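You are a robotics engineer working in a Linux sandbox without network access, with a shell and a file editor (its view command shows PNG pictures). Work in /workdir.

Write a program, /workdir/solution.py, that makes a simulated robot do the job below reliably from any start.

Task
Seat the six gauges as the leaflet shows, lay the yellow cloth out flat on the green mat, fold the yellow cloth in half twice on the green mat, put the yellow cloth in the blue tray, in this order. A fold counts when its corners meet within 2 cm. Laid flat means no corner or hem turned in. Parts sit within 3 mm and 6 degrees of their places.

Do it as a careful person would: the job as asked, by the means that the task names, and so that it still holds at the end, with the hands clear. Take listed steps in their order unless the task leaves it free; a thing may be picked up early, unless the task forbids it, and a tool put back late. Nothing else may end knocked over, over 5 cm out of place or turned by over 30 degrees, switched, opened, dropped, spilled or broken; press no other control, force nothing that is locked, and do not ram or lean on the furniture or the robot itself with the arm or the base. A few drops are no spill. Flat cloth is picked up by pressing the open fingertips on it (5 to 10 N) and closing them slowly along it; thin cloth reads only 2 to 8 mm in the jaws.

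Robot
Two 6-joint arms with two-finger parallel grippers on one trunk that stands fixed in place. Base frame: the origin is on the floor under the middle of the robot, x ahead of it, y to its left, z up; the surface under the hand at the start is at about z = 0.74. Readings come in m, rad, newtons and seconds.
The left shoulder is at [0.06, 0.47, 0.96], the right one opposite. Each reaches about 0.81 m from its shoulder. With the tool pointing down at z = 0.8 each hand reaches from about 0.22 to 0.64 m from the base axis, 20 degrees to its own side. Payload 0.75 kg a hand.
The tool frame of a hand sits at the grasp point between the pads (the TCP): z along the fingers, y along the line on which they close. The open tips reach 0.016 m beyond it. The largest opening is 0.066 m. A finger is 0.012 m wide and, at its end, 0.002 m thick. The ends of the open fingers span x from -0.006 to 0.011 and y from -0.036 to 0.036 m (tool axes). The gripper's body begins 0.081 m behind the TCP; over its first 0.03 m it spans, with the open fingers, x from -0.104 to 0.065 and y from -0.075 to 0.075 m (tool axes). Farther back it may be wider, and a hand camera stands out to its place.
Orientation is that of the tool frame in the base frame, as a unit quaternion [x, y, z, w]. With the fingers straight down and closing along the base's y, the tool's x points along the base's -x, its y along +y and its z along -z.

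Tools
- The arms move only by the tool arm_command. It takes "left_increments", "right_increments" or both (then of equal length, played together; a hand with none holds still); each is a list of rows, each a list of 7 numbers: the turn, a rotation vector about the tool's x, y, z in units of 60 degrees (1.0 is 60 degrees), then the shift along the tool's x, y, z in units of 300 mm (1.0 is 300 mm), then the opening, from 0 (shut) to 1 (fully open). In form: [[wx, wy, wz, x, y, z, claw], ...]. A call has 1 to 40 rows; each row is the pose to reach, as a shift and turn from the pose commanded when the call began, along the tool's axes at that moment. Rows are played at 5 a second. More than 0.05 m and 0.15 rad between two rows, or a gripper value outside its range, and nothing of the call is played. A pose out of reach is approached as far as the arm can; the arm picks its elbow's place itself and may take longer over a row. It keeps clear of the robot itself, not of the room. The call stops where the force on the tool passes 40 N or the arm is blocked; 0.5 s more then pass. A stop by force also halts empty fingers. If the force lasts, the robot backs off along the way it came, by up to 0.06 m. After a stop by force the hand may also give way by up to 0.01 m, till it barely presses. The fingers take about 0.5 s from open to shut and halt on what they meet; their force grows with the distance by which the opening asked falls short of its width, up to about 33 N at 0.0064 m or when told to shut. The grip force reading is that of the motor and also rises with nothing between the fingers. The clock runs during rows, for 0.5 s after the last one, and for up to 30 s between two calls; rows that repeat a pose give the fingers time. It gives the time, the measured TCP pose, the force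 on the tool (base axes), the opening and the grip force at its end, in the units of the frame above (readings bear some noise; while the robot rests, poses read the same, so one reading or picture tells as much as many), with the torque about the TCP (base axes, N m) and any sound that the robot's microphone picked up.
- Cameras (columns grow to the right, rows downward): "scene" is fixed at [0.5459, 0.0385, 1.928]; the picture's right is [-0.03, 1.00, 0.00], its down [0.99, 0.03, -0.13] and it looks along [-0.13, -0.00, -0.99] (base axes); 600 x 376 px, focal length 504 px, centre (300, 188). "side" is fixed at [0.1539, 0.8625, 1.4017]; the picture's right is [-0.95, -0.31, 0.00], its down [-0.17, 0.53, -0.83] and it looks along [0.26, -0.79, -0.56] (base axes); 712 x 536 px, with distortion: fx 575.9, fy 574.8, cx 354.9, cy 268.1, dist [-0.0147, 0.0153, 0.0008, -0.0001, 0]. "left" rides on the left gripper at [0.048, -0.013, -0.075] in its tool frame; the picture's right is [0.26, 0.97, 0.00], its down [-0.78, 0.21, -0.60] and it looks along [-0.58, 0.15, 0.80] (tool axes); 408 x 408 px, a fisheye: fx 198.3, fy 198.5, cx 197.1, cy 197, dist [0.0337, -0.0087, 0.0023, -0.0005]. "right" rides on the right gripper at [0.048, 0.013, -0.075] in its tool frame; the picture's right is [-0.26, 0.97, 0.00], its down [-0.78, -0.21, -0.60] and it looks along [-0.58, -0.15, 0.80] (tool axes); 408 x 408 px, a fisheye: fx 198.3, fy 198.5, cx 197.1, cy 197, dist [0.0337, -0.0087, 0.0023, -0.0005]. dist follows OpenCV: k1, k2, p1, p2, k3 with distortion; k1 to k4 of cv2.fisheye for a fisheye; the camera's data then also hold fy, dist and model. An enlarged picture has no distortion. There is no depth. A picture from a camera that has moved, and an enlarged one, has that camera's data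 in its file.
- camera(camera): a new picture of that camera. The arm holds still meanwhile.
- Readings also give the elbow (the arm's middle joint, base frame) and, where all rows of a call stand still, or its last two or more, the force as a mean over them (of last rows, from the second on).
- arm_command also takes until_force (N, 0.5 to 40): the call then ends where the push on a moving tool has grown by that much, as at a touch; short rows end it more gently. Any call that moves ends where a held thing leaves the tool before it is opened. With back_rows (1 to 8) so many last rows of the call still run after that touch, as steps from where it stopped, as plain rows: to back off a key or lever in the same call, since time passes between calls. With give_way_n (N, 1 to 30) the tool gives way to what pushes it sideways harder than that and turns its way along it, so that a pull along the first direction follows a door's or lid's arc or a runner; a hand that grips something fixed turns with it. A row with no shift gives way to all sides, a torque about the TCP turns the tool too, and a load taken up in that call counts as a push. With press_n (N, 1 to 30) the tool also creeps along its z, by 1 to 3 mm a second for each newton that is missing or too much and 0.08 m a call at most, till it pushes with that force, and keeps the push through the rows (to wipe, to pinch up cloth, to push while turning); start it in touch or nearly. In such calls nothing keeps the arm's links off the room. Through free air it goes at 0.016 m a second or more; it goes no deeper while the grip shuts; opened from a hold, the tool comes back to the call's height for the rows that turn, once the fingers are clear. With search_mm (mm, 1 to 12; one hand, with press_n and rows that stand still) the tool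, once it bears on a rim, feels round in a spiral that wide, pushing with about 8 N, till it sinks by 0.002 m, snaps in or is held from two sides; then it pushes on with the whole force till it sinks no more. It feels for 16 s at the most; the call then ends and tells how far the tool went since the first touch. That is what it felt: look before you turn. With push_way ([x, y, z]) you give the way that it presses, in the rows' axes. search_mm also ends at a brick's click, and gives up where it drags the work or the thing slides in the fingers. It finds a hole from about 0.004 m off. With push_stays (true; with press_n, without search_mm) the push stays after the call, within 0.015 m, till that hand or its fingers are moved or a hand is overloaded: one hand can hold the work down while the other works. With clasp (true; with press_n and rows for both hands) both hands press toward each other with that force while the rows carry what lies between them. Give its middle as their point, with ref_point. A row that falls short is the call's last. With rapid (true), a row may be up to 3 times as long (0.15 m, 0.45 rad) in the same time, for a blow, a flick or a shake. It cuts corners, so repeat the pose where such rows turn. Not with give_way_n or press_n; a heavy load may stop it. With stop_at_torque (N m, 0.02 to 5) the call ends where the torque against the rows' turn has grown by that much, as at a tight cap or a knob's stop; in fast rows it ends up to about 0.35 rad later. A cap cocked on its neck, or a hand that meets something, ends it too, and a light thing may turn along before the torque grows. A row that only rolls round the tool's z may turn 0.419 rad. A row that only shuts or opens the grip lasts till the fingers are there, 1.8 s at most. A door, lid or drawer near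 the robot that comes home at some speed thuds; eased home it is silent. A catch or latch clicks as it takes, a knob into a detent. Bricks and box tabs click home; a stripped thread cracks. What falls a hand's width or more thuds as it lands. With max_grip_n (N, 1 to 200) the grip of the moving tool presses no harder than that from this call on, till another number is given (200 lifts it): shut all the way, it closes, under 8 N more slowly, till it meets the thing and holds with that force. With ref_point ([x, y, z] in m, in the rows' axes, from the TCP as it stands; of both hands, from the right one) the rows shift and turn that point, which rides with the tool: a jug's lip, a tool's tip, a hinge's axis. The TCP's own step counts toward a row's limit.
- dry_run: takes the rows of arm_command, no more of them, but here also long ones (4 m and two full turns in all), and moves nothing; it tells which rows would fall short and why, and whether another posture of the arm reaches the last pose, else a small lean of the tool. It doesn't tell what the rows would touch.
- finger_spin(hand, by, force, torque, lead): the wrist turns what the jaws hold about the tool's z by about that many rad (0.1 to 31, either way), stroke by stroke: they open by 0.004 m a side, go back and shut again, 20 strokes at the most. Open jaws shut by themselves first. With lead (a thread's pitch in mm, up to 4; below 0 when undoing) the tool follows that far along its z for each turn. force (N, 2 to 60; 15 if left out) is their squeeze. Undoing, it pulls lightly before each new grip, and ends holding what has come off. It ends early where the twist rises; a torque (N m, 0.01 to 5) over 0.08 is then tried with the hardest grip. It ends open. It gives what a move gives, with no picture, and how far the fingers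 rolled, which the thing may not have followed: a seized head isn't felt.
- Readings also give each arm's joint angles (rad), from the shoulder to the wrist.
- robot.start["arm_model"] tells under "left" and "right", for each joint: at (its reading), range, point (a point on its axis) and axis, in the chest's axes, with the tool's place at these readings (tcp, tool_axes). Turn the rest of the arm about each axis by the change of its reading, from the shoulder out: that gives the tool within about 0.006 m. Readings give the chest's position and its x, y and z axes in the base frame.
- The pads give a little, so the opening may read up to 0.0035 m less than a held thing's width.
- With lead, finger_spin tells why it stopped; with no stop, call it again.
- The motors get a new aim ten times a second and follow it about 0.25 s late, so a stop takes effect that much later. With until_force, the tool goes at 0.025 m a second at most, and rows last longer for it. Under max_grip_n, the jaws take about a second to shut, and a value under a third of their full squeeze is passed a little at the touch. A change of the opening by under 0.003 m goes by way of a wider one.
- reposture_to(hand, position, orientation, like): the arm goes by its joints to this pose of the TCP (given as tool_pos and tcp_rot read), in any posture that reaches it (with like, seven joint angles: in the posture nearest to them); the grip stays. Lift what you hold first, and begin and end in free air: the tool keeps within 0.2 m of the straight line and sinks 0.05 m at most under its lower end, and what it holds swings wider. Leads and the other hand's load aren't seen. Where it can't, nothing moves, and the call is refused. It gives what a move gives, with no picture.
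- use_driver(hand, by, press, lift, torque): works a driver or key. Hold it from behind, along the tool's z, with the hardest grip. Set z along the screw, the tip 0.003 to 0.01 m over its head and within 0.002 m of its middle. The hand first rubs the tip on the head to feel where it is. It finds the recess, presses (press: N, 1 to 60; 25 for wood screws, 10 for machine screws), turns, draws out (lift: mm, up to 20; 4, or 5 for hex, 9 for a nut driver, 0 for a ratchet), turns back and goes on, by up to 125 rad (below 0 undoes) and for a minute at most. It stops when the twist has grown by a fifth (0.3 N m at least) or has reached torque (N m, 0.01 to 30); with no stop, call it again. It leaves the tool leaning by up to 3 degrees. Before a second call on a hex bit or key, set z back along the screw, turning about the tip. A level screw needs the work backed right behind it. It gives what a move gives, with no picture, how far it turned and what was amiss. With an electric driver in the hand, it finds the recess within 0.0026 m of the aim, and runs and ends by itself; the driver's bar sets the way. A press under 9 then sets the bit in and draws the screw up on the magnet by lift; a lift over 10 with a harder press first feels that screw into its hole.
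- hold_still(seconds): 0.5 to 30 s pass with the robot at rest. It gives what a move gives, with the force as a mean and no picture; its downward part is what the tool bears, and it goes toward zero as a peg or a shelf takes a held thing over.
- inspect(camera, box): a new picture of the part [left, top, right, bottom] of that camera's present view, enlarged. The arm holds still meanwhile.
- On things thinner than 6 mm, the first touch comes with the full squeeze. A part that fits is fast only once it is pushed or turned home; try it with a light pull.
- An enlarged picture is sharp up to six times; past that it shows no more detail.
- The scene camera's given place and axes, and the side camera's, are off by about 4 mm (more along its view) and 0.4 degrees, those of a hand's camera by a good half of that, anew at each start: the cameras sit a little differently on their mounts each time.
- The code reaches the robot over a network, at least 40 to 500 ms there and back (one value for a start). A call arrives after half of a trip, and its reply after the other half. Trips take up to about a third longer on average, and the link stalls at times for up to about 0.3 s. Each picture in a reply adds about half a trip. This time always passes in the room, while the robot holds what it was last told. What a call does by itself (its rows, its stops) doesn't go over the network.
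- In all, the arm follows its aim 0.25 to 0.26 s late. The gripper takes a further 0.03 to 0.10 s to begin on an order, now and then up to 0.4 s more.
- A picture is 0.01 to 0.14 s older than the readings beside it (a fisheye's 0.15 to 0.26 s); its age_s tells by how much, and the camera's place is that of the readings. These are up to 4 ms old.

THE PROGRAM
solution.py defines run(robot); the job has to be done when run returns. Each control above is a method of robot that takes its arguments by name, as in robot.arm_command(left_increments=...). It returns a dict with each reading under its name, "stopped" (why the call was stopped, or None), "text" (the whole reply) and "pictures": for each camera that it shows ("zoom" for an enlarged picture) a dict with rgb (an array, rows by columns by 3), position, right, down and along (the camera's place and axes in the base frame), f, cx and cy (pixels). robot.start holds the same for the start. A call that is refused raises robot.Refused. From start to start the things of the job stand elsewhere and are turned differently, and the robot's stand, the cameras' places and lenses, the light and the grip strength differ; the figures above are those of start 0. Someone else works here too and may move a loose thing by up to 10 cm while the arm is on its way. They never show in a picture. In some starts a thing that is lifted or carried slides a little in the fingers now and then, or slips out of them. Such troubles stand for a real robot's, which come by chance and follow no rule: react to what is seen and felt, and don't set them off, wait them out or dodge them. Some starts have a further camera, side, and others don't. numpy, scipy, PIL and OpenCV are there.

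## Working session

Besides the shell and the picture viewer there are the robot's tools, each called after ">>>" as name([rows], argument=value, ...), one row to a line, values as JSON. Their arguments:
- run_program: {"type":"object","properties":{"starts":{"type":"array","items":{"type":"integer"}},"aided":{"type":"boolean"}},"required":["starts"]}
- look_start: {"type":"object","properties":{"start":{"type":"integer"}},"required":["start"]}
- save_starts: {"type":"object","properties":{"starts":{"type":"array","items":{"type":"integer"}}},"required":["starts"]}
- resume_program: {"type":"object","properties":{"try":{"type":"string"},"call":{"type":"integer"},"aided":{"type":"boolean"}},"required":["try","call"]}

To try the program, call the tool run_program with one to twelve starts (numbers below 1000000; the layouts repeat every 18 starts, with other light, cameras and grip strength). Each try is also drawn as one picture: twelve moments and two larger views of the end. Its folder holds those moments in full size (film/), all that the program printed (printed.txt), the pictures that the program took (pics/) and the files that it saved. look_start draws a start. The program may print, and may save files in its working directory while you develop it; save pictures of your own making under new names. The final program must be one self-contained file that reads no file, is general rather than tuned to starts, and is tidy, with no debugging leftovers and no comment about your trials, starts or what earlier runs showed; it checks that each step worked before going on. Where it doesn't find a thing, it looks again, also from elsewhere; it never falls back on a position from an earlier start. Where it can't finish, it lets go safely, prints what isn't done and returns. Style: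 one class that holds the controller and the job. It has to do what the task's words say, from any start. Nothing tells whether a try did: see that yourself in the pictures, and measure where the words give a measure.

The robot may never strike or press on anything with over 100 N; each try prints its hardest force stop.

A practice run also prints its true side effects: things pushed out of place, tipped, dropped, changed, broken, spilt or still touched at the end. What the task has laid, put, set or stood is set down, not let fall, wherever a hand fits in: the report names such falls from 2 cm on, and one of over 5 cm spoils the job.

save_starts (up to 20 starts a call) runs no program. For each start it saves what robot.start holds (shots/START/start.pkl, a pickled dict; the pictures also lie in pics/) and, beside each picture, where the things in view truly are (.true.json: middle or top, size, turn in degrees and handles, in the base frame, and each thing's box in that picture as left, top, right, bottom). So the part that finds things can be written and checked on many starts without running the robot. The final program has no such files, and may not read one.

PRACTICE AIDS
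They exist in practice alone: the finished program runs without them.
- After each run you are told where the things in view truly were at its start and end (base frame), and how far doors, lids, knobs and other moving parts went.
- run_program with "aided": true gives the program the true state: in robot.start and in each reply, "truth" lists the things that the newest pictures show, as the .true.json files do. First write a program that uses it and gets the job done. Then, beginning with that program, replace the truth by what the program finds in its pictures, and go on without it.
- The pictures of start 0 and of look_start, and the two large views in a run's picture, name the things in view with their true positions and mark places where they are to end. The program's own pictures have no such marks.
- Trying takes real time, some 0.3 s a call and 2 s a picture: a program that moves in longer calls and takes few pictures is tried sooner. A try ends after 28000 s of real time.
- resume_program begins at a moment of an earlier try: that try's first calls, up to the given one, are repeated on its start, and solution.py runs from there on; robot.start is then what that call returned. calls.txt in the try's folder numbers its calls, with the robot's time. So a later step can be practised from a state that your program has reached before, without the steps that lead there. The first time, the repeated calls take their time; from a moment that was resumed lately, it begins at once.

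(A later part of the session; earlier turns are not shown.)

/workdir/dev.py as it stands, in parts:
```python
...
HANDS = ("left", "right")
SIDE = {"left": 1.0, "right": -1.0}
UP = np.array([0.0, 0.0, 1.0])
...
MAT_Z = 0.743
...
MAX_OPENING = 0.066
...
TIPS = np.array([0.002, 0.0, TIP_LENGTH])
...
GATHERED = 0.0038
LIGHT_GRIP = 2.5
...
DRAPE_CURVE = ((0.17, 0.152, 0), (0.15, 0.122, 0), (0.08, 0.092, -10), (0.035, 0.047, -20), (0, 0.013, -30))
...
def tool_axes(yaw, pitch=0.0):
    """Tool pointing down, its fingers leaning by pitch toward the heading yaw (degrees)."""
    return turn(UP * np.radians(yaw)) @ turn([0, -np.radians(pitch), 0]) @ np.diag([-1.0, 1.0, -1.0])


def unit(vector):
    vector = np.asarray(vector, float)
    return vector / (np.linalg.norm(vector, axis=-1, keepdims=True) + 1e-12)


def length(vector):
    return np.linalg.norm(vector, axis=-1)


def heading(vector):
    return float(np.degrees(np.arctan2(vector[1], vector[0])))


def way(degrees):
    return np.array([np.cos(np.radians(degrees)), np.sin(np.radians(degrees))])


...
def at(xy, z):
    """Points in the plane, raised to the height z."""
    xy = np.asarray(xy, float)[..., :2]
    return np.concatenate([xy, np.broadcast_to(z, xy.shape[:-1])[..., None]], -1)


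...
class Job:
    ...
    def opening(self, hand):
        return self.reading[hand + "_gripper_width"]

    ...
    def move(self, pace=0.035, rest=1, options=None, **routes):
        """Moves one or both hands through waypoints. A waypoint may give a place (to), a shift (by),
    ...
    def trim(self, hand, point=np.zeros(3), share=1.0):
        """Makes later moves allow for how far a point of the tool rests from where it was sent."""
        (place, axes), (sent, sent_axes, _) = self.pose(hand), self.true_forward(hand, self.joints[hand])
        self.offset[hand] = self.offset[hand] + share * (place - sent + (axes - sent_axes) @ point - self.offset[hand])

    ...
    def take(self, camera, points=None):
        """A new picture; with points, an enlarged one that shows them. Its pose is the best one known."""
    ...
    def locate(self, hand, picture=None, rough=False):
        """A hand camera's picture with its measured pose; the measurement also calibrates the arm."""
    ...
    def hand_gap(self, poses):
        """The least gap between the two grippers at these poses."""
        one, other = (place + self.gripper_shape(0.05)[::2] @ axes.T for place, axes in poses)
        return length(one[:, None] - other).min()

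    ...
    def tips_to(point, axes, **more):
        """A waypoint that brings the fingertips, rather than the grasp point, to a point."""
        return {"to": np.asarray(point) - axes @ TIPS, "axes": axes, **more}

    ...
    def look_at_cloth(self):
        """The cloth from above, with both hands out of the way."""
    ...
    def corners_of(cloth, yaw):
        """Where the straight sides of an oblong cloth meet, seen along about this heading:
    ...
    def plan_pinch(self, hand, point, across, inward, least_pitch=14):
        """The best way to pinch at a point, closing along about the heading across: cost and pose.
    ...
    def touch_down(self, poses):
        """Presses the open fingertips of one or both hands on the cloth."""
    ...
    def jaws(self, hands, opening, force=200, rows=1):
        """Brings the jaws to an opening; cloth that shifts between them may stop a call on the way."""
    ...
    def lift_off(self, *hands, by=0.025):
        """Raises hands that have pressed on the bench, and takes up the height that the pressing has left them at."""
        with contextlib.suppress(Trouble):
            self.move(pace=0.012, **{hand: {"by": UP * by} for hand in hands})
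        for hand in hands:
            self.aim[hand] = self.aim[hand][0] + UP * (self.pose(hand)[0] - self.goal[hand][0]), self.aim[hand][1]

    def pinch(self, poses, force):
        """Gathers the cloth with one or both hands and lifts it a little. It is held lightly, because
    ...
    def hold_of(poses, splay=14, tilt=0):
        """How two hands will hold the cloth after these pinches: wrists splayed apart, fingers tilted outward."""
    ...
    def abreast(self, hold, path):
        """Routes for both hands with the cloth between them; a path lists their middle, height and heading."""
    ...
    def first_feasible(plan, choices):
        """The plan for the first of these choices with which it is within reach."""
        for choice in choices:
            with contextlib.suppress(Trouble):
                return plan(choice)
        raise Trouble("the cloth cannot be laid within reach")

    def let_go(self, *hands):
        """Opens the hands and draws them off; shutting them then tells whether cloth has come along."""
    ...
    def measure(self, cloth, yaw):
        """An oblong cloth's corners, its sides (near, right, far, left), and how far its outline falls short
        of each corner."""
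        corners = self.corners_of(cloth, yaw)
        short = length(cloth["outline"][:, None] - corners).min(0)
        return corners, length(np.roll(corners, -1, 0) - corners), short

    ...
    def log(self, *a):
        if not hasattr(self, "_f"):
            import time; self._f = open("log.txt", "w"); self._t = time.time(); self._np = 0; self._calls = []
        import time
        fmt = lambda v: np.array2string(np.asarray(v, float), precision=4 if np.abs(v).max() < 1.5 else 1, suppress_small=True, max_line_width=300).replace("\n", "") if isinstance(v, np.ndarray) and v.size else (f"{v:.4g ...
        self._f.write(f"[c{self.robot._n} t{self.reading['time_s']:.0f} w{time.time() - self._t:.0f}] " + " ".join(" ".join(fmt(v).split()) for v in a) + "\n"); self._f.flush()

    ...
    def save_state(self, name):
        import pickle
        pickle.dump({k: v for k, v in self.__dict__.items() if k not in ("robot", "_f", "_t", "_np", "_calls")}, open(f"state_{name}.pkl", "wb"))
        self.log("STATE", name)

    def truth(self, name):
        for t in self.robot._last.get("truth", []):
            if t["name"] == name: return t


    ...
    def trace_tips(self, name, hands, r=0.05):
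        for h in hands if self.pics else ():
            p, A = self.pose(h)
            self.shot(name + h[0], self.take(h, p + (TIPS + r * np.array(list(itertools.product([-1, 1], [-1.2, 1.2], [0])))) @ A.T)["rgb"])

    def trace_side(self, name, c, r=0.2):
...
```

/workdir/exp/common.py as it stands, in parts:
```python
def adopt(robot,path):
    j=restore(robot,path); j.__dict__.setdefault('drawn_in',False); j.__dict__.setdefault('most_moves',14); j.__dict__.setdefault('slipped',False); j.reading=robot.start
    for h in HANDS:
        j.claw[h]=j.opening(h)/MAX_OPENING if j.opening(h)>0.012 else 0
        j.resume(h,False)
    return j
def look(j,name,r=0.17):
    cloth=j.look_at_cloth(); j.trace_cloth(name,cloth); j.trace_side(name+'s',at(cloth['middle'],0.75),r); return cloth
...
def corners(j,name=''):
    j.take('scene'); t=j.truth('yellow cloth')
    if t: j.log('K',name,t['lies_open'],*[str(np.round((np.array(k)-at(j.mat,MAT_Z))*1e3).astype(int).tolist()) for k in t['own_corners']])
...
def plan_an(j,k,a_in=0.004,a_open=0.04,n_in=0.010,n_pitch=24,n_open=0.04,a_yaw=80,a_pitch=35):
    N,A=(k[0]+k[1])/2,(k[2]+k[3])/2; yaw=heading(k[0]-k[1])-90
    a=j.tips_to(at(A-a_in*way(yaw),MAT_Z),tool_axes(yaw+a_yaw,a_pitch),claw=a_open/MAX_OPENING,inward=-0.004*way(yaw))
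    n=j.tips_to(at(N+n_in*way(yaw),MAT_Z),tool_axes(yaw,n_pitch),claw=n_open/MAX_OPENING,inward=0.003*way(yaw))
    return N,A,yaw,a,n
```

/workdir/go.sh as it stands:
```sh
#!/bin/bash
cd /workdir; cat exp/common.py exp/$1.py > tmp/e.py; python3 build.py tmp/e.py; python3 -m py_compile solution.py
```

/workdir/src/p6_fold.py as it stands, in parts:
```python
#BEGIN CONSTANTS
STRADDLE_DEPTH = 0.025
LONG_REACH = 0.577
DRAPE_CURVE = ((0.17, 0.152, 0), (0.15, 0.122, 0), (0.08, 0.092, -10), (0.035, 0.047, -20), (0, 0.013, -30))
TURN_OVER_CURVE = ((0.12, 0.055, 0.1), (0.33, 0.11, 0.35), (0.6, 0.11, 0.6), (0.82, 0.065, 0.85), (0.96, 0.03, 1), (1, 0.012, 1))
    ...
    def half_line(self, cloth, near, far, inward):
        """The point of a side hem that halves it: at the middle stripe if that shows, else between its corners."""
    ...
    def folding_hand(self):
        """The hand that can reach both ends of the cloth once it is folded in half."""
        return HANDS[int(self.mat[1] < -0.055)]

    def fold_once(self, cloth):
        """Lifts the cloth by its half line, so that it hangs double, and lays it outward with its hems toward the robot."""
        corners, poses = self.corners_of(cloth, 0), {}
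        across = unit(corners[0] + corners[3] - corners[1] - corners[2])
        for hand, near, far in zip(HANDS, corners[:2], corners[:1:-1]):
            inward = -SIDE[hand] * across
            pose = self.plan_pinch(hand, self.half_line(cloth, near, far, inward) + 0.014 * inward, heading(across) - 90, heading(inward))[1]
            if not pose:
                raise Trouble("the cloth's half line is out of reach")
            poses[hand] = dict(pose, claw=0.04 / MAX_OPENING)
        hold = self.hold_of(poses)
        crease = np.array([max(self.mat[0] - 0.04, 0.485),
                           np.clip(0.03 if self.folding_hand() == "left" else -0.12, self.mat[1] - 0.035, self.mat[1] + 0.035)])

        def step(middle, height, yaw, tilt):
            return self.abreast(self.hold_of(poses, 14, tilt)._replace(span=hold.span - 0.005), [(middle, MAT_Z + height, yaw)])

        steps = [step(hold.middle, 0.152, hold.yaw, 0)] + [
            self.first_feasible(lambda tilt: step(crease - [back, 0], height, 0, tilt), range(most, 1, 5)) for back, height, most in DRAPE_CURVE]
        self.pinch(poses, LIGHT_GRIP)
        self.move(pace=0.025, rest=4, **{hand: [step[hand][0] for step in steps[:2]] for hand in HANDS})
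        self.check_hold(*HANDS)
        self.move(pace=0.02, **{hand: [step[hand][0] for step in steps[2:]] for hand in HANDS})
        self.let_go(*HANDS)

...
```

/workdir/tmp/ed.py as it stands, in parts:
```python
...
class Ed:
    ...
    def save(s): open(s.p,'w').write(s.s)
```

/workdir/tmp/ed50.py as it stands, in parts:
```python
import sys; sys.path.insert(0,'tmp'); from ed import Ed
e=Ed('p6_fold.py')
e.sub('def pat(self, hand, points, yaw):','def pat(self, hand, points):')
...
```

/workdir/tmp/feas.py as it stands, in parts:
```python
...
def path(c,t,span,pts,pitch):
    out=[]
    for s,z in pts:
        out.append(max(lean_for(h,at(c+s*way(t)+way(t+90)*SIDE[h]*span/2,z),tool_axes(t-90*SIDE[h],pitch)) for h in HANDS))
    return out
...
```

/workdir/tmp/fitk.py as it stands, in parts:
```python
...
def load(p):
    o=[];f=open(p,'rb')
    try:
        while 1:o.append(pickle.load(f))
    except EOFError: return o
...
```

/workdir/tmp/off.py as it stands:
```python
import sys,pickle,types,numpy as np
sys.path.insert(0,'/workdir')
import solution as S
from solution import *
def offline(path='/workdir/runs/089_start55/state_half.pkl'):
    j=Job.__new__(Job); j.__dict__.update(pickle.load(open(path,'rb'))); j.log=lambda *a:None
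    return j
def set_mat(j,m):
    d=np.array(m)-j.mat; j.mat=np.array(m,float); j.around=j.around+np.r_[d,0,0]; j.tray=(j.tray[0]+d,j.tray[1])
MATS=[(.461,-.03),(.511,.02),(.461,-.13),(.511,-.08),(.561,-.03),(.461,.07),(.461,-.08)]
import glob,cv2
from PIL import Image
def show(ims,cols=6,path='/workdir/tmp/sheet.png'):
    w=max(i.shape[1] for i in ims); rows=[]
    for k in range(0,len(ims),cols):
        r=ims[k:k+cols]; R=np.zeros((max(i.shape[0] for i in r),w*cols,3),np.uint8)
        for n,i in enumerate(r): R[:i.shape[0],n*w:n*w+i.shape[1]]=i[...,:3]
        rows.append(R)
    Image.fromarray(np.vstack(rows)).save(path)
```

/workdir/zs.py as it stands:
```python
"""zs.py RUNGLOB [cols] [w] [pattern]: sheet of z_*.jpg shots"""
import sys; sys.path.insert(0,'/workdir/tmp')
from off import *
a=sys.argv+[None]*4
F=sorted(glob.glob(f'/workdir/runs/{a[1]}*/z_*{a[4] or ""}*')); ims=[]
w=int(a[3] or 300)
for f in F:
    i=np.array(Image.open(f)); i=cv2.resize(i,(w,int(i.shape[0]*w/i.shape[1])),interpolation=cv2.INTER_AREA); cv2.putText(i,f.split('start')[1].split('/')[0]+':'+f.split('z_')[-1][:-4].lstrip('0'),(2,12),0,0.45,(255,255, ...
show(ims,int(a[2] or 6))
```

```bash
cd /workdir && cat >> exp/common.py <<'EOF'
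def drape_steps(j,poses,crease,splay=20,slack=0.003):
    hold=j.hold_of(poses)
    def step(middle,height,yaw,tilt):
        return j.abreast(j.hold_of(poses,splay,tilt)._replace(span=hold.span-slack),[(middle,MAT_Z+height,yaw)])
    start=crease-[DRAPE_CURVE[0][0],0]
    steps=[step(hold.middle,0.16,hold.yaw,0)]+[step(hold.middle+p*(start-hold.middle),0.165,hold.yaw*(1-p),0) for p in (0.33,0.66)]
    steps+=[j.first_feasible(lambda tilt: step(crease-[back,0],height,0,tilt), range(most,21,5)) for back,height,most in DRAPE_CURVE]
    return {h:[s[h][0] for s in steps] for h in HANDS}
def fold_mid(j,go=True,together=False,**V):
    cloth=j.look_at_cloth(); k=j.corners_of(cloth,0)
    N,A,yaw,a,n=plan_an(j,k,**V); poses={'left':n,'right':a}
    R=drape_steps(j,poses,np.array([max(j.mat[0]-0.02,0.49),-0.03])); j.pics=True
    j.pinch({'right':a},LIGHT_GRIP); j.move(pace=0.012,right={'by':-UP*0.015})
    j.trace_side('a',at((A+N)/2,0.77),0.14)
    j.pinch({'left':n},LIGHT_GRIP)
    j.move(pace=0.02,rest=3,**{h:R[h][:1] for h in HANDS}); corners(j,'up'); j.trace_side('up',at((A+N)/2,0.83),0.14); j.trace_tips('up',['left'],0.09)
    j.move(pace=0.02,rest=3,**{h:R[h][1:4] for h in HANDS}); corners(j,'turned'); j.trace_side('turned',at((0.33,-0.03),0.83),0.14)
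    j.move(pace=0.02,**{h:R[h][4:] for h in HANDS}); j.log('open',j.opening('left'),j.opening('right'))
    j.let_go(*HANDS)
    c=look(j,'q',0.11); j.log(*j.measure(c,0)); j.save_state('quarter')
EOF
cat > exp/e51.py <<'EOF'
def run(robot):
    import json
    j=adopt(robot,'/workdir/runs/099_start55/state_half.pkl')
    fold_mid(j,**json.load(open('/workdir/tmp/variant.json')))
EOF
echo '{}' > tmp/variant.json; ./go.sh e51; cat > tmp/k4.py <<'EOF'
from off import *
j=offline('/workdir/runs/099_start55/state_half.pkl')
c=(0.43,0.02)
k=np.array(c)+np.array([[-.075,.15],[-.075,-.15],[.075,-.15],[.075,.15]])
N,A,yaw,a,n=S.plan_an(j,k); poses={'left':n,'right':a}
R=S.drape_steps(j,poses,np.array([0.49,-0.03]))
for l,r in zip(R['left'],R['right']): print(np.round(l['to'],3),np.round(l['axes'][:,2],2),np.round(r['to'],3),np.round(r['axes'][:,2],2),round(j.hand_gap([(p['to'],p['axes']) for p in (l,r)])*1e3))
EOF
cd tmp; python3 k4.py
```

```text
[0.365 0.02  0.919] [ 0.34 -0.   -0.94] [0.495 0.013 0.917] [ 0.15  0.56 -0.82] 23
[0.337 0.037 0.924] [ 0.3  -0.17 -0.94] [ 0.454 -0.033  0.923] [-0.09  0.4  -0.91] 37
[0.324 0.045 0.924] [ 0.17 -0.29 -0.94] [ 0.396 -0.072  0.923] [-0.17  0.29 -0.94] 37
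[0.32  0.038 0.911] [ 0.   -0.34 -0.94] [ 0.322 -0.1    0.91 ] [ 0.    0.34 -0.94] 37
[0.34  0.038 0.881] [ 0.   -0.34 -0.94] [ 0.342 -0.1    0.88 ] [ 0.    0.34 -0.94] 37
[0.413 0.038 0.85 ] [-0.16 -0.34 -0.93] [ 0.415 -0.1    0.849] [-0.16  0.34 -0.93] 37
[0.459 0.039 0.805] [-0.24 -0.43 -0.87] [ 0.462 -0.1    0.803] [-0.32  0.34 -0.88] 49
[0.493 0.042 0.769] [-0.19 -0.62 -0.76] [ 0.496 -0.102  0.768] [-0.29  0.5  -0.82] 96
```

>>> resume_program(try="099_start55", call=314, aided=true)

```text
start 55: the program ran to its end; ended at 643 s after 49 calls; force stops 0; side effects: none; picture: runs/111_start55/film.png
truly, at the start (base frame, m): green plug gauge middle [0.341, 0.231, 0.778], turned -74.0 degrees; orange plug gauge middle [0.33, 0.326, 0.778], turned -102.0 degrees; blue plug gauge middle [0.43, 0.564, 0.778], turned 67.0 degrees; black plug gauge middle [0.47, 0.445, 0.778], turned -1.0 degrees; small ring gauge middle [0.372, 0.417, 0.748], turned -155.0 degrees; large ring gauge middle [0.526, 0.507, 0.75], turned 5.0 degrees; yellow cloth middle [0.414, -0.378, 0.759], its own corners [[0.354, -0.329, 0.765], [0.393, -0.428, 0.742], [0.354, -0.422, 0.741], [0.449, -0.274, 0.741]], 19% lying open; green mat top [0.511, 0.02, 0.743], turned 90.0 degrees; cloth tray top [0.636, -0.315, 0.744], turned -90.0 degrees; gauge stand middle [0.586, 0.355, 0.762], turned -90.0 degrees; blue tray middle [0.636, -0.315, 0.755], turned -90.0 degrees
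truly, at the end (base frame, m): green plug gauge middle [0.614, 0.43, 0.792], turned 6.0 degrees; orange plug gauge middle [0.615, 0.382, 0.792], turned -141.0 degrees; blue plug gauge middle [0.616, 0.331, 0.792], turned 80.0 degrees; black plug gauge middle [0.617, 0.279, 0.792], turned -47.0 degrees; small ring gauge middle [0.56, 0.4, 0.778], turned -152.0 degrees; large ring gauge middle [0.561, 0.308, 0.78], turned -27.0 degrees; yellow cloth middle [0.431, -0.038, 0.753], its own corners [[0.371, 0.054, 0.744], [0.365, 0.008, 0.748], [0.358, -0.01, 0.744], [0.372, 0.038, 0.744]], 27% lying open; green mat top [0.511, 0.02, 0.743], turned 90.0 degrees; cloth tray top [0.636, -0.315, 0.744], turned -90.0 degrees
```

```bash
cd /workdir && cat > last.sh <<'EOF'
#!/bin/bash
# summary of the newest run + sheet
d=$(ls -d runs/* | tail -1); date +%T; echo $d; tail -3 $d/printed.txt | cut -c1-300
grep -v " mv \|dump\|STATE\|tray \[\|locate" $d/log.txt | cut -c1-220
python3 zs.py $(basename $d) ${1:-5} ${2:-300}
EOF
chmod +x last.sh; ./last.sh
```

```text
08:32:45
runs/111_start55
[c10 t586 w20] PINCH r0.0mm/13N
[c20 t599 w44] PINCH r2.6mm/3N
[c32 t616 w93] PINCH l2.6mm/3N
[c35 t619 w104] K up 0.17 [-148, -12, 37] [-129, -30, 49] [-104, 38, 26] [-112, -8, 30]
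[c39 t625 w116] K turned 0.13 [-194, 9, 38] [-209, -35, 49] [-159, -29, 6] [-201, -7, 22]
[c41 t629 w125] open 0.0026 0.0023
[c48 t642 w144] CLOTH q area 0.2638 rect [150. 173.] 0 mid [-0.0796 -0.0535]
[c48 t642 w144] TRUE 0.27 0.773 gaps [47. 65. 16. 20. 31. 50.] z [1. 5. 1. 1.]
[c49 t642 w144] [[ 0.3618 0.059 ] [ 0.3543 -0.1104] [ 0.5006 -0.1115] [ 0.501 0.0547]] [0.1695 0.1463 0.1663 0.1393] [0.0058 0.0108 0.0077 0.0128]
```

View /workdir/tmp/sheet.png

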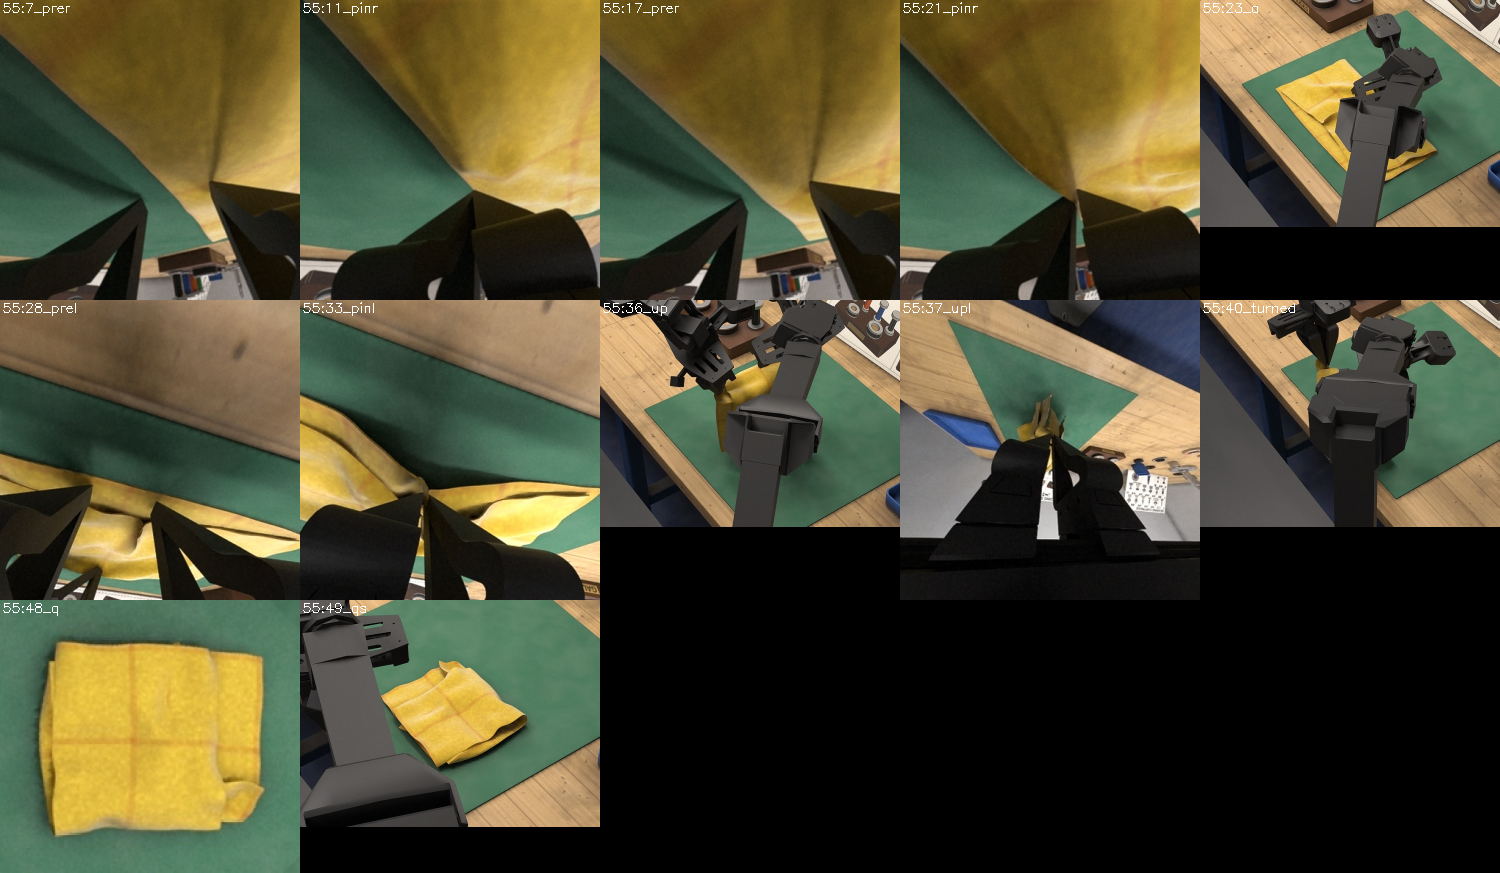

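```bash
cd /workdir && grep -h "half\|TRUE\|K " runs/099_start55/log.txt | head -5 | cut -c1-200; cat > tmp/ed51.py <<'EOF'
import sys; sys.path.insert(0,'tmp'); from ed import Ed
e=Ed('p6_fold.py')
e.sub('''            pose = self.plan_pinch(hand, self.half_line(cloth, near, far, inward) + 0.014 * inward, heading(across) - 90, heading(inward))[1]
''','''            point = self.half_line(cloth, near, far, inward) + 0.014 * inward + HEM_STEP / 2 * unit(near - far)
            pose = self.plan_pinch(hand, point, heading(across) - 90, heading(inward))[1]
''')
e.sub('np.clip(0.03 if self.folding_hand() == "left" else -0.12, self.mat[1] - 0.035, self.mat[1] + 0.035)','np.clip(-0.01, self.mat[1] - 0.04, self.mat[1] + 0.04)')
e.sub('STRADDLE_DEPTH = 0.025\n','STRADDLE_DEPTH = 0.025\nHEM_STEP = 0.007\n')
e.save()
EOF
python3 tmp/ed51.py; cat >> exp/common.py <<'EOF'
def edge_at(cloth,p,out,half=0.025):
    o=cloth['outline']-p; u=way(out); v=way(out+90)
    sel=(np.abs(o@v)<half)&(np.abs(o@u)<0.04)
    return p+u*np.median(o[sel]@u)
def fold_mid2(j,n_in=0.002,n_pitch=26,n_open=0.036,a_open=0.032,a_in=0.018,a_shift=1.0,a_side=0.004,stop=False):
    cloth=j.look_at_cloth(); k=j.corners_of(cloth,0); yaw=heading(k[0]-k[1])-90; u=way(yaw); v=way(yaw+90)
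    N,A=edge_at(cloth,(k[0]+k[1])/2,yaw+180),edge_at(cloth,(k[2]+k[3])/2,yaw)
    j.log('N',N,(N-(k[0]+k[1])/2)@u*1e3,'A',A,length(A-N))
    n=j.tips_to(at(N+(n_in+0.009*np.cos(np.radians(n_pitch)))*u,MAT_Z),tool_axes(yaw,n_pitch),claw=n_open/MAX_OPENING,inward=0.003*u)
    a=j.plan_pinch('right',A-a_in*u+a_side*v,yaw,yaw+180)[1]; close=unit(a['axes'][:,1]*np.sign(a['axes'][:2,1]@u)); pitch=np.degrees(np.arccos(-a['axes'][2,2]))
    j.log('apitch',pitch,heading(close))
    poses={'left':n,'right':a}; hold=j.hold_of(poses); crease=np.array([max(j.mat[0]-0.02,0.49),-0.03])
    def step(middle,height,yaw,tilt):
        axes={'left':j.hold_of(poses,n_pitch-4,tilt).axes['left'],'right':j.hold_of(poses,10,pitch+tilt*(pitch+25)/30).axes['right']}
        return j.abreast(hold._replace(span=hold.span-0.002,axes=axes),[(middle,MAT_Z+height,yaw)])
    start=crease-[DRAPE_CURVE[0][0],0]
    steps=[step(hold.middle,0.16,hold.yaw,0)]+[step(hold.middle+p*(start-hold.middle),0.165,hold.yaw*(1-p),0) for p in (0.33,0.66)]
    steps+=[j.first_feasible(lambda tilt: step(crease-[back,0],height,0,tilt), range(most,21,5)) for back,height,most in DRAPE_CURVE]
    R={h:[s[h][0] for s in steps] for h in HANDS}; j.pics=True
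    if stop: return R
    corners(j,'before')
    j.pinch({'left':n},LIGHT_GRIP); corners(j,'N'); j.move(pace=0.012,left={'by':-UP*0.017})
    j.touch_down({'right':dict(a,to=a['to']+close*a_open/2*a_shift,claw=a_open/MAX_OPENING)}); j.trace_tips('pre',['right'])
    with contextlib.suppress(Trouble): j.move(rest=2,options={'max_grip_n':200},right={'claw':GATHERED/MAX_OPENING,'rows':8,'by':-close*(a_open-GATHERED)/2*a_shift})
    j.jaws(['right'],0,LIGHT_GRIP); j.lift_off('right'); j.log('A',j.opening('right')*1e3); corners(j,'A'); j.trace_tips('pin',['right'])
    j.move(pace=0.02,rest=3,**{h:R[h][:1] for h in HANDS}); corners(j,'up'); j.trace_side('up',at((A+N)/2,0.83),0.14)
    j.move(pace=0.02,rest=3,**{h:R[h][1:4] for h in HANDS}); corners(j,'turned')
    j.move(pace=0.02,**{h:R[h][4:] for h in HANDS}); j.log('open',j.opening('left'),j.opening('right'))
    j.let_go(*HANDS)
    c=look(j,'q',0.11); corners(j,'q'); j.log(*j.measure(c,0)); j.save_state('quarter')
EOF
cat > exp/e52.py <<'EOF'
def run(robot):
    j=adopt(robot,'/workdir/runs/078_start55/state_b1.pkl')
    j.fold_once(j.look_at_cloth()); j.pics=True
    c=look(j,'h',0.17); corners(j,'half'); j.log(*j.measure(c,0)); j.save_state('half')
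    fold_mid2(j)
EOF
./go.sh e52; cat > tmp/k4.py <<'EOF'
from off import *
j=offline('/workdir/runs/099_start55/state_half.pkl')
c=np.array((0.42,-0.01))
k=c+np.array([[-.075,.15],[-.075,-.15],[.075,-.15],[.075,.15]])
j.look_at_cloth=lambda:None; j.corners_of=lambda *a:k; S.edge_at=lambda c,p,o:p; j.log=print
R=S.fold_mid2(j,stop=True)
for l,r in zip(R['left'],R['right']): print(np.round(l['to'],3),np.round(l['axes'][:,2],2),np.round(r['to'],3),np.round(r['axes'][:,2],2),round(j.hand_gap([(p['to'],p['axes']) for p in (l,r)])*1e3))
EOF
cd tmp; python3 k4.py
```

```text
[c3 t536 w1] half -0.005 0.05251
[c3 t536 w1] half -0.004 0.05384
[c21 t571 w59] TRUE 0.5 0.755 gaps [ 3. 294. 294. 296. 296. 3.] z [1. 2. 3. 1.]
[c24 t571 w61] K half 0.5 [-147, -149, 1] [-145, -151, 2] [-147, 145, 3] [-145, 145, 1]
[c24 t571 w61] STATE half
N [ 0.345 -0.01 ] 0.0 A [ 0.495 -0.01 ] 0.15000000000000002
apitch 22.999999999999993 -1.9455607226925025
[ 0.354 -0.01   0.919] [ 0.37  0.01 -0.93] [ 0.474 -0.013  0.918] [-0.04  0.54 -0.84] 28
[0.33  0.014 0.924] [ 0.33 -0.18 -0.93] [ 0.435 -0.048  0.923] [ 0.03  0.42 -0.91] 33
[0.321 0.03  0.924] [ 0.19 -0.32 -0.93] [ 0.38  -0.076  0.923] [ 0.24  0.35 -0.91] 33
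[0.32  0.032 0.911] [ 0.   -0.37 -0.93] [ 0.316 -0.09   0.91 ] [ 0.38  0.17 -0.91] 33
[0.34  0.032 0.881] [ 0.   -0.37 -0.93] [ 0.336 -0.09   0.88 ] [ 0.38  0.17 -0.91] 33
[0.413 0.032 0.85 ] [-0.16 -0.37 -0.91] [ 0.41  -0.09   0.851] [ 0.12  0.17 -0.98] 36
[0.459 0.033 0.805] [-0.24 -0.46 -0.85] [ 0.459 -0.09   0.805] [-0.15  0.17 -0.97] 49
[0.493 0.036 0.769] [-0.2  -0.65 -0.73] [ 0.495 -0.093  0.77 ] [-0.2   0.36 -0.91] 80
```

>>> resume_program(try="078_start55", call=290, aided=true)

```text
start 55: the program ran to its end; ended at 658 s after 84 calls; force stops 0; side effects: none; picture: runs/112_start55/film.png
truly, at the start (base frame, m): green plug gauge middle [0.341, 0.231, 0.778], turned -74.0 degrees; orange plug gauge middle [0.33, 0.326, 0.778], turned -102.0 degrees; blue plug gauge middle [0.43, 0.564, 0.778], turned 67.0 degrees; black plug gauge middle [0.47, 0.445, 0.778], turned -1.0 degrees; small ring gauge middle [0.372, 0.417, 0.748], turned -155.0 degrees; large ring gauge middle [0.526, 0.507, 0.75], turned 5.0 degrees; yellow cloth middle [0.414, -0.378, 0.759], its own corners [[0.354, -0.329, 0.765], [0.393, -0.428, 0.742], [0.354, -0.422, 0.741], [0.449, -0.274, 0.741]], 19% lying open; green mat top [0.511, 0.02, 0.743], turned 90.0 degrees; cloth tray top [0.636, -0.315, 0.744], turned -90.0 degrees; gauge stand middle [0.586, 0.355, 0.762], turned -90.0 degrees; blue tray middle [0.636, -0.315, 0.755], turned -90.0 degrees
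truly, at the end (base frame, m): green plug gauge middle [0.614, 0.43, 0.792], turned 6.0 degrees; orange plug gauge middle [0.615, 0.382, 0.792], turned -141.0 degrees; blue plug gauge middle [0.616, 0.331, 0.792], turned 80.0 degrees; black plug gauge middle [0.617, 0.279, 0.792], turned -47.0 degrees; small ring gauge middle [0.56, 0.4, 0.778], turned -152.0 degrees; large ring gauge middle [0.561, 0.308, 0.78], turned -27.0 degrees; yellow cloth middle [0.428, -0.03, 0.753], its own corners [[0.343, 0.027, 0.744], [0.356, 0.03, 0.753], [0.367, 0.025, 0.744], [0.375, 0.039, 0.745]], 26% lying open; green mat top [0.511, 0.02, 0.743], turned 90.0 degrees; cloth tray top [0.636, -0.315, 0.744], turned -90.0 degrees
```

```bash
cd /workdir && ./last.sh
```

```text
08:39:13
runs/112_start55
[c3 t536 w1] half -0.005 0.05251
[c3 t536 w1] half -0.004 0.05384
[c11 t552 w19] PINCH l0.0mm/13N r1.7mm/22N
[c20 t566 w43] PINCH l3.0mm/3N
[c29 t584 w72] CLOTH h area 0.5192 rect [165.5 311.6] -1 mid [-0.0934 -0.0267]
[c29 t584 w72] TRUE 0.53 0.759 gaps [ 14. 310. 296. 296. 282. 35.] z [1. 3. 1. 1.]
[c32 t584 w74] K half 0.53 [-158, -186, 1] [-157, -172, 3] [-133, 123, 1] [-165, 110, 1]
[c32 t584 w74] [[ 0.331 0.1562] [ 0.3429 -0.1599] [ 0.4844 -0.1506] [ 0.4965 0.142 ]] [0.3164 0.1417 0.2929 0.1661] [0.0198 0.0067 0.0006 0.0011]
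[c34 t584 w76] N [ 0.3359 -0.002 ] -1.123 A [ 0.488 -0.0043] 0.1522
[c34 t584 w76] apitch 26 3.85
[c35 t584 w76] K before 0.53 [-158, -186, 1] [-157, -172, 3] [-133, 123, 1] [-165, 110, 1]
[c43 t600 w96] PINCH l0.0mm/15N
[c56 t618 w128] PINCH l5.9mm/4N
[c58 t618 w130] K N 0.48 [-163, -179, 1] [-160, -163, 3] [-161, 93, 1] [-182, 74, 1]
[c67 t634 w164] A 2
[c68 t634 w165] K A 0.46 [-160, -179, 1] [-148, -163, 3] [-159, 91, 1] [-183, 71, 1]
[c71 t638 w175] K up 0.12 [-167, -26, 8] [-150, -41, 27] [-150, 3, 29] [-164, -32, 36]
[c74 t642 w189] K turned 0.11 [-177, 13, 4] [-197, -9, 20] [-163, -5, 19] [-189, 11, 28]
[c75 t646 w201] open 0.0053 0.002
[c82 t657 w213] CLOTH q area 0.2532 rect [145.5 168.2] 3 mid [-0.0894 -0.0489]
[c82 t657 w213] TRUE 0.26 0.773 gaps [16. 24. 34. 15. 22. 16.] z [ 1. 10. 1. 2.]
[c84 t657 w214] K q 0.26 [-165, 2, 1] [-152, 5, 10] [-141, 0, 1] [-133, 14, 2]
[c84 t657 w214] [[ 0.3326 0.047 ] [ 0.343 -0.0982] [ 0.4962 -0.0907] [ 0.503 0.047 ]] [0.1456 0.1534 0.1379 0.1704] [0.015 0.0029 0.0002 0.0039]
```

View /workdir/tmp/sheet.png

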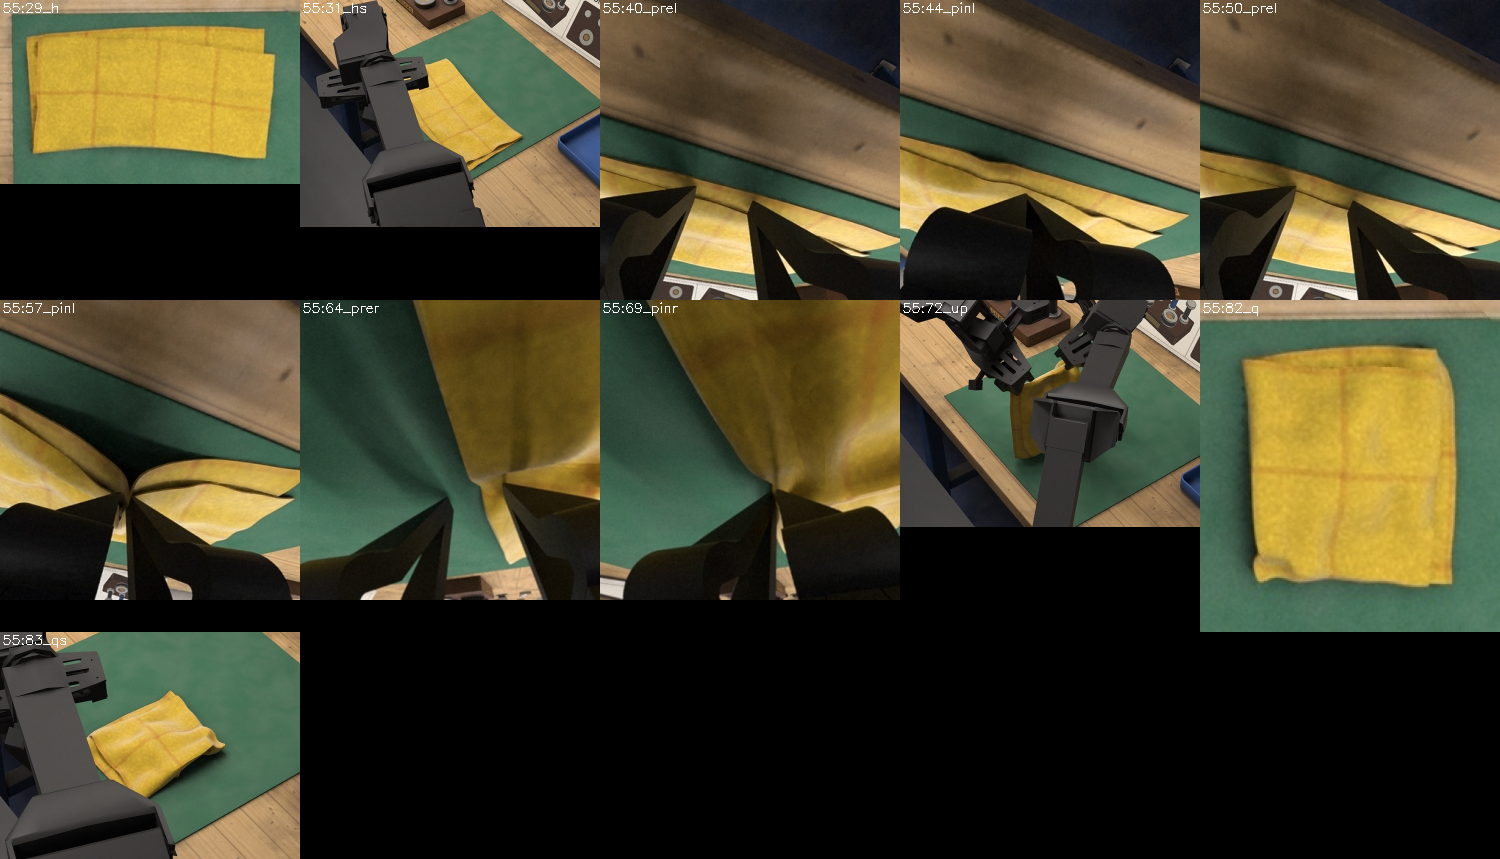

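```bash
cd /workdir && cat runs/0[4-9]*/log.txt runs/1*/log.txt | grep -o "PINCH.*" | tr ' ' '\n' | grep mm | sed 's/[lr]//;s/mm.*//' | awk '{n++; if($1<0.9)m++; else if($1<2)t++} END{print n,m,t}'; cat >> exp/common.py <<'EOF'
def true_corners(j):
    j.take('scene'); k=np.array(j.truth('yellow cloth')['own_corners'])[:,:2]
    return k
def press_down(j,poses,press):
    j.move(**{hand: [dict(pose, to=at(pose["to"], 0.9)), {"by": UP * (pose["to"][2] - 0.865)}] for hand, pose in poses.items()})
    for hand in poses: j.locate(hand); j.trim(hand)
    j.move(pace=0.012, **{hand: {"to": pose["to"] + UP * 0.005} for hand, pose in poses.items()})
    down = unit(sum(-UP @ j.goal[hand][1] for hand in poses))
    j.move(rest=0, options={"press_n": press, "push_way": down.tolist()}, **{hand: {"rows": 5} for hand in poses})
EOF
cat > exp/e53.py <<'EOF'
def run(robot):
    j=adopt(robot,'/workdir/runs/078_start55/state_b1.pkl')
    for f,op,press,rows in ((.5,40,6.5,6),(.3,40,9.5,6),(.7,50,6.5,6),(.4,50,9.5,6),(.6,40,9.5,12),(.2,40,6.5,12),(.78,50,9.5,12),(.5,30,9.5,8),(.3,40,9.5,6),(.7,40,6.5,6)):
        k=true_corners(j); order=[np.argmax(k@way(a)) for a in (135,225,315,45)]; k=k[order]+[-0.003,0.005]
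        across=unit(k[0]+k[3]-k[1]-k[2]); poses={}
        for hand,near,far in zip(HANDS,k[:2],k[:1:-1]):
            inward=-SIDE[hand]*across
            poses[hand]=dict(j.plan_pinch(hand,near+f*(far-near)+0.016*inward,heading(across)-90,heading(inward))[1],claw=op/66)
        press_down(j,poses,press)
        roll=[np.degrees(j.pose(h)[1][2,1]) for h in HANDS]; z=[(j.pose(h)[0]+j.pose(h)[1]@TIPS)[2]*1e3-743 for h in HANDS]
        p0=[j.pose(h)[0] for h in HANDS]
        j.jaws(poses,GATHERED,rows=rows); dp=[(j.pose(h)[0]-p)[0]*1e3 for h,p in zip(HANDS,p0)]; j.jaws(poses,0,LIGHT_GRIP)
        d=(true_corners(j)[order]+[-0.003,0.005]-k)[:,0]*1e3
        j.lift_off(*poses)
        j.log('T',f,op,press,rows,*[f"| {h[0]} {j.opening(h)*1e3:.1f}mm/{j.reading[h+'_finger_force']:.0f}N near {a:.0f} far {b:.0f} roll {r:.1f} z {zz:.1f} dx {x:.1f}" for h,a,b,r,zz,x in zip(HANDS,d[:2],d[:1:-1],roll,z,dp)])
        j.move(pace=0.012,**{h:{'by':-UP*0.018} for h in HANDS}); j.jaws(HANDS,0.016); j.move(rest=1,**{h:{'claw':op/66,'rows':3} for h in HANDS}); j.move(rest=0,**{h:{'by':UP*0.06} for h in HANDS})
    j.pics=True; look(j,'end')
EOF
./go.sh e53
```

```text
755 16 68
```

>>> resume_program(try="078_start55", call=290, aided=true)

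```text
start 55: the program ran to its end; ended at 765 s after 157 calls; force stops 0; side effects: none; picture: runs/113_start55/film.png
truly, at the start (base frame, m): green plug gauge middle [0.341, 0.231, 0.778], turned -74.0 degrees; orange plug gauge middle [0.33, 0.326, 0.778], turned -102.0 degrees; blue plug gauge middle [0.43, 0.564, 0.778], turned 67.0 degrees; black plug gauge middle [0.47, 0.445, 0.778], turned -1.0 degrees; small ring gauge middle [0.372, 0.417, 0.748], turned -155.0 degrees; large ring gauge middle [0.526, 0.507, 0.75], turned 5.0 degrees; yellow cloth middle [0.414, -0.378, 0.759], its own corners [[0.354, -0.329, 0.765], [0.393, -0.428, 0.742], [0.354, -0.422, 0.741], [0.449, -0.274, 0.741]], 19% lying open; green mat top [0.511, 0.02, 0.743], turned 90.0 degrees; cloth tray top [0.636, -0.315, 0.744], turned -90.0 degrees; gauge stand middle [0.586, 0.355, 0.762], turned -90.0 degrees; blue tray middle [0.636, -0.315, 0.755], turned -90.0 degrees
truly, at the end (base frame, m): green plug gauge middle [0.614, 0.43, 0.792], turned 6.0 degrees; orange plug gauge middle [0.615, 0.382, 0.792], turned -141.0 degrees; blue plug gauge middle [0.616, 0.331, 0.792], turned 80.0 degrees; black plug gauge middle [0.617, 0.279, 0.792], turned -47.0 degrees; small ring gauge middle [0.56, 0.4, 0.778], turned -152.0 degrees; large ring gauge middle [0.561, 0.308, 0.78], turned -27.0 degrees; yellow cloth middle [0.527, -0.003, 0.75], its own corners [[0.602, -0.16, 0.744], [0.442, -0.133, 0.745], [0.462, 0.153, 0.746], [0.613, 0.132, 0.748]], 60% lying open; green mat top [0.511, 0.02, 0.743], turned 90.0 degrees; cloth tray top [0.636, -0.315, 0.744], turned -90.0 degrees
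```

```bash
cd /workdir && ./last.sh
```

```text
08:46:23
runs/113_start55
[c11 t552 w20] T 0.5 40 6.5 6 | l 2.6mm/3N near 18 far -13 roll -0.7 z 3.1 dx 2.2 | r 2.6mm/3N near 9 far -6 roll 0.6 z 3.7 dx 2.5
[c26 t574 w52] T 0.3 40 9.5 6 | l 2.6mm/3N near 22 far 0 roll 1.1 z 3.8 dx -1.8 | r 3.0mm/3N near 25 far 0 roll -1.4 z 3.9 dx -1.4
[c41 t594 w81] T 0.7 50 6.5 6 | l 3.0mm/4N near 0 far -14 roll 1.1 z 4.6 dx 3.5 | r 2.6mm/3N near 0 far -13 roll -0.8 z 4.8 dx -0.2
[c57 t616 w112] T 0.4 50 9.5 6 | l 2.6mm/3N near -4 far 0 roll 1.4 z 3.7 dx -1.7 | r 3.0mm/3N near 13 far 0 roll -1.1 z 3.6 dx 0.7
[c72 t639 w148] T 0.6 40 9.5 12 | l 2.6mm/3N near 0 far 0 roll 0.9 z 3.0 dx -0.3 | r 2.6mm/3N near -1 far 0 roll -1.3 z 3.6 dx -3.5
[c87 t664 w183] T 0.2 40 6.5 12 | l 3.0mm/3N near 17 far 0 roll 1.4 z 4.0 dx -0.8 | r 4.6mm/2N near 7 far 0 roll -1.2 z 3.7 dx -1.8
[c102 t686 w211] T 0.78 50 9.5 12 | l 3.0mm/4N near 0 far -3 roll 1.0 z 4.7 dx 2.9 | r 3.0mm/3N near 0 far -3 roll -1.2 z 5.2 dx 1.4
[c117 t706 w237] T 0.5 30 9.5 8 | l 2.6mm/3N near -3 far 0 roll 0.8 z 3.2 dx -1.0 | r 3.0mm/3N near 0 far -1 roll -1.6 z 3.3 dx -0.2
[c133 t728 w268] T 0.3 40 9.5 6 | l 3.0mm/2N near 9 far 0 roll 1.0 z 3.3 dx -2.0 | r 2.6mm/3N near -2 far 0 roll -0.9 z 3.6 dx 3.8
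[c148 t749 w300] T 0.7 40 6.5 6 | l 2.6mm/4N near 0 far 1 roll 1.2 z 4.8 dx 4.1 | r 3.3mm/4N near 0 far -7 roll -0.8 z 3.7 dx 1.0
[c155 t764 w317] CLOTH end area 0.5875 rect [197.4 306.4] -3 mid [ 0.0094 -0.0226]
[c155 t764 w317] TRUE 0.6 0.774 gaps [162. 343. 292. 287. 315. 152.] z [1. 2. 3. 5.]
```

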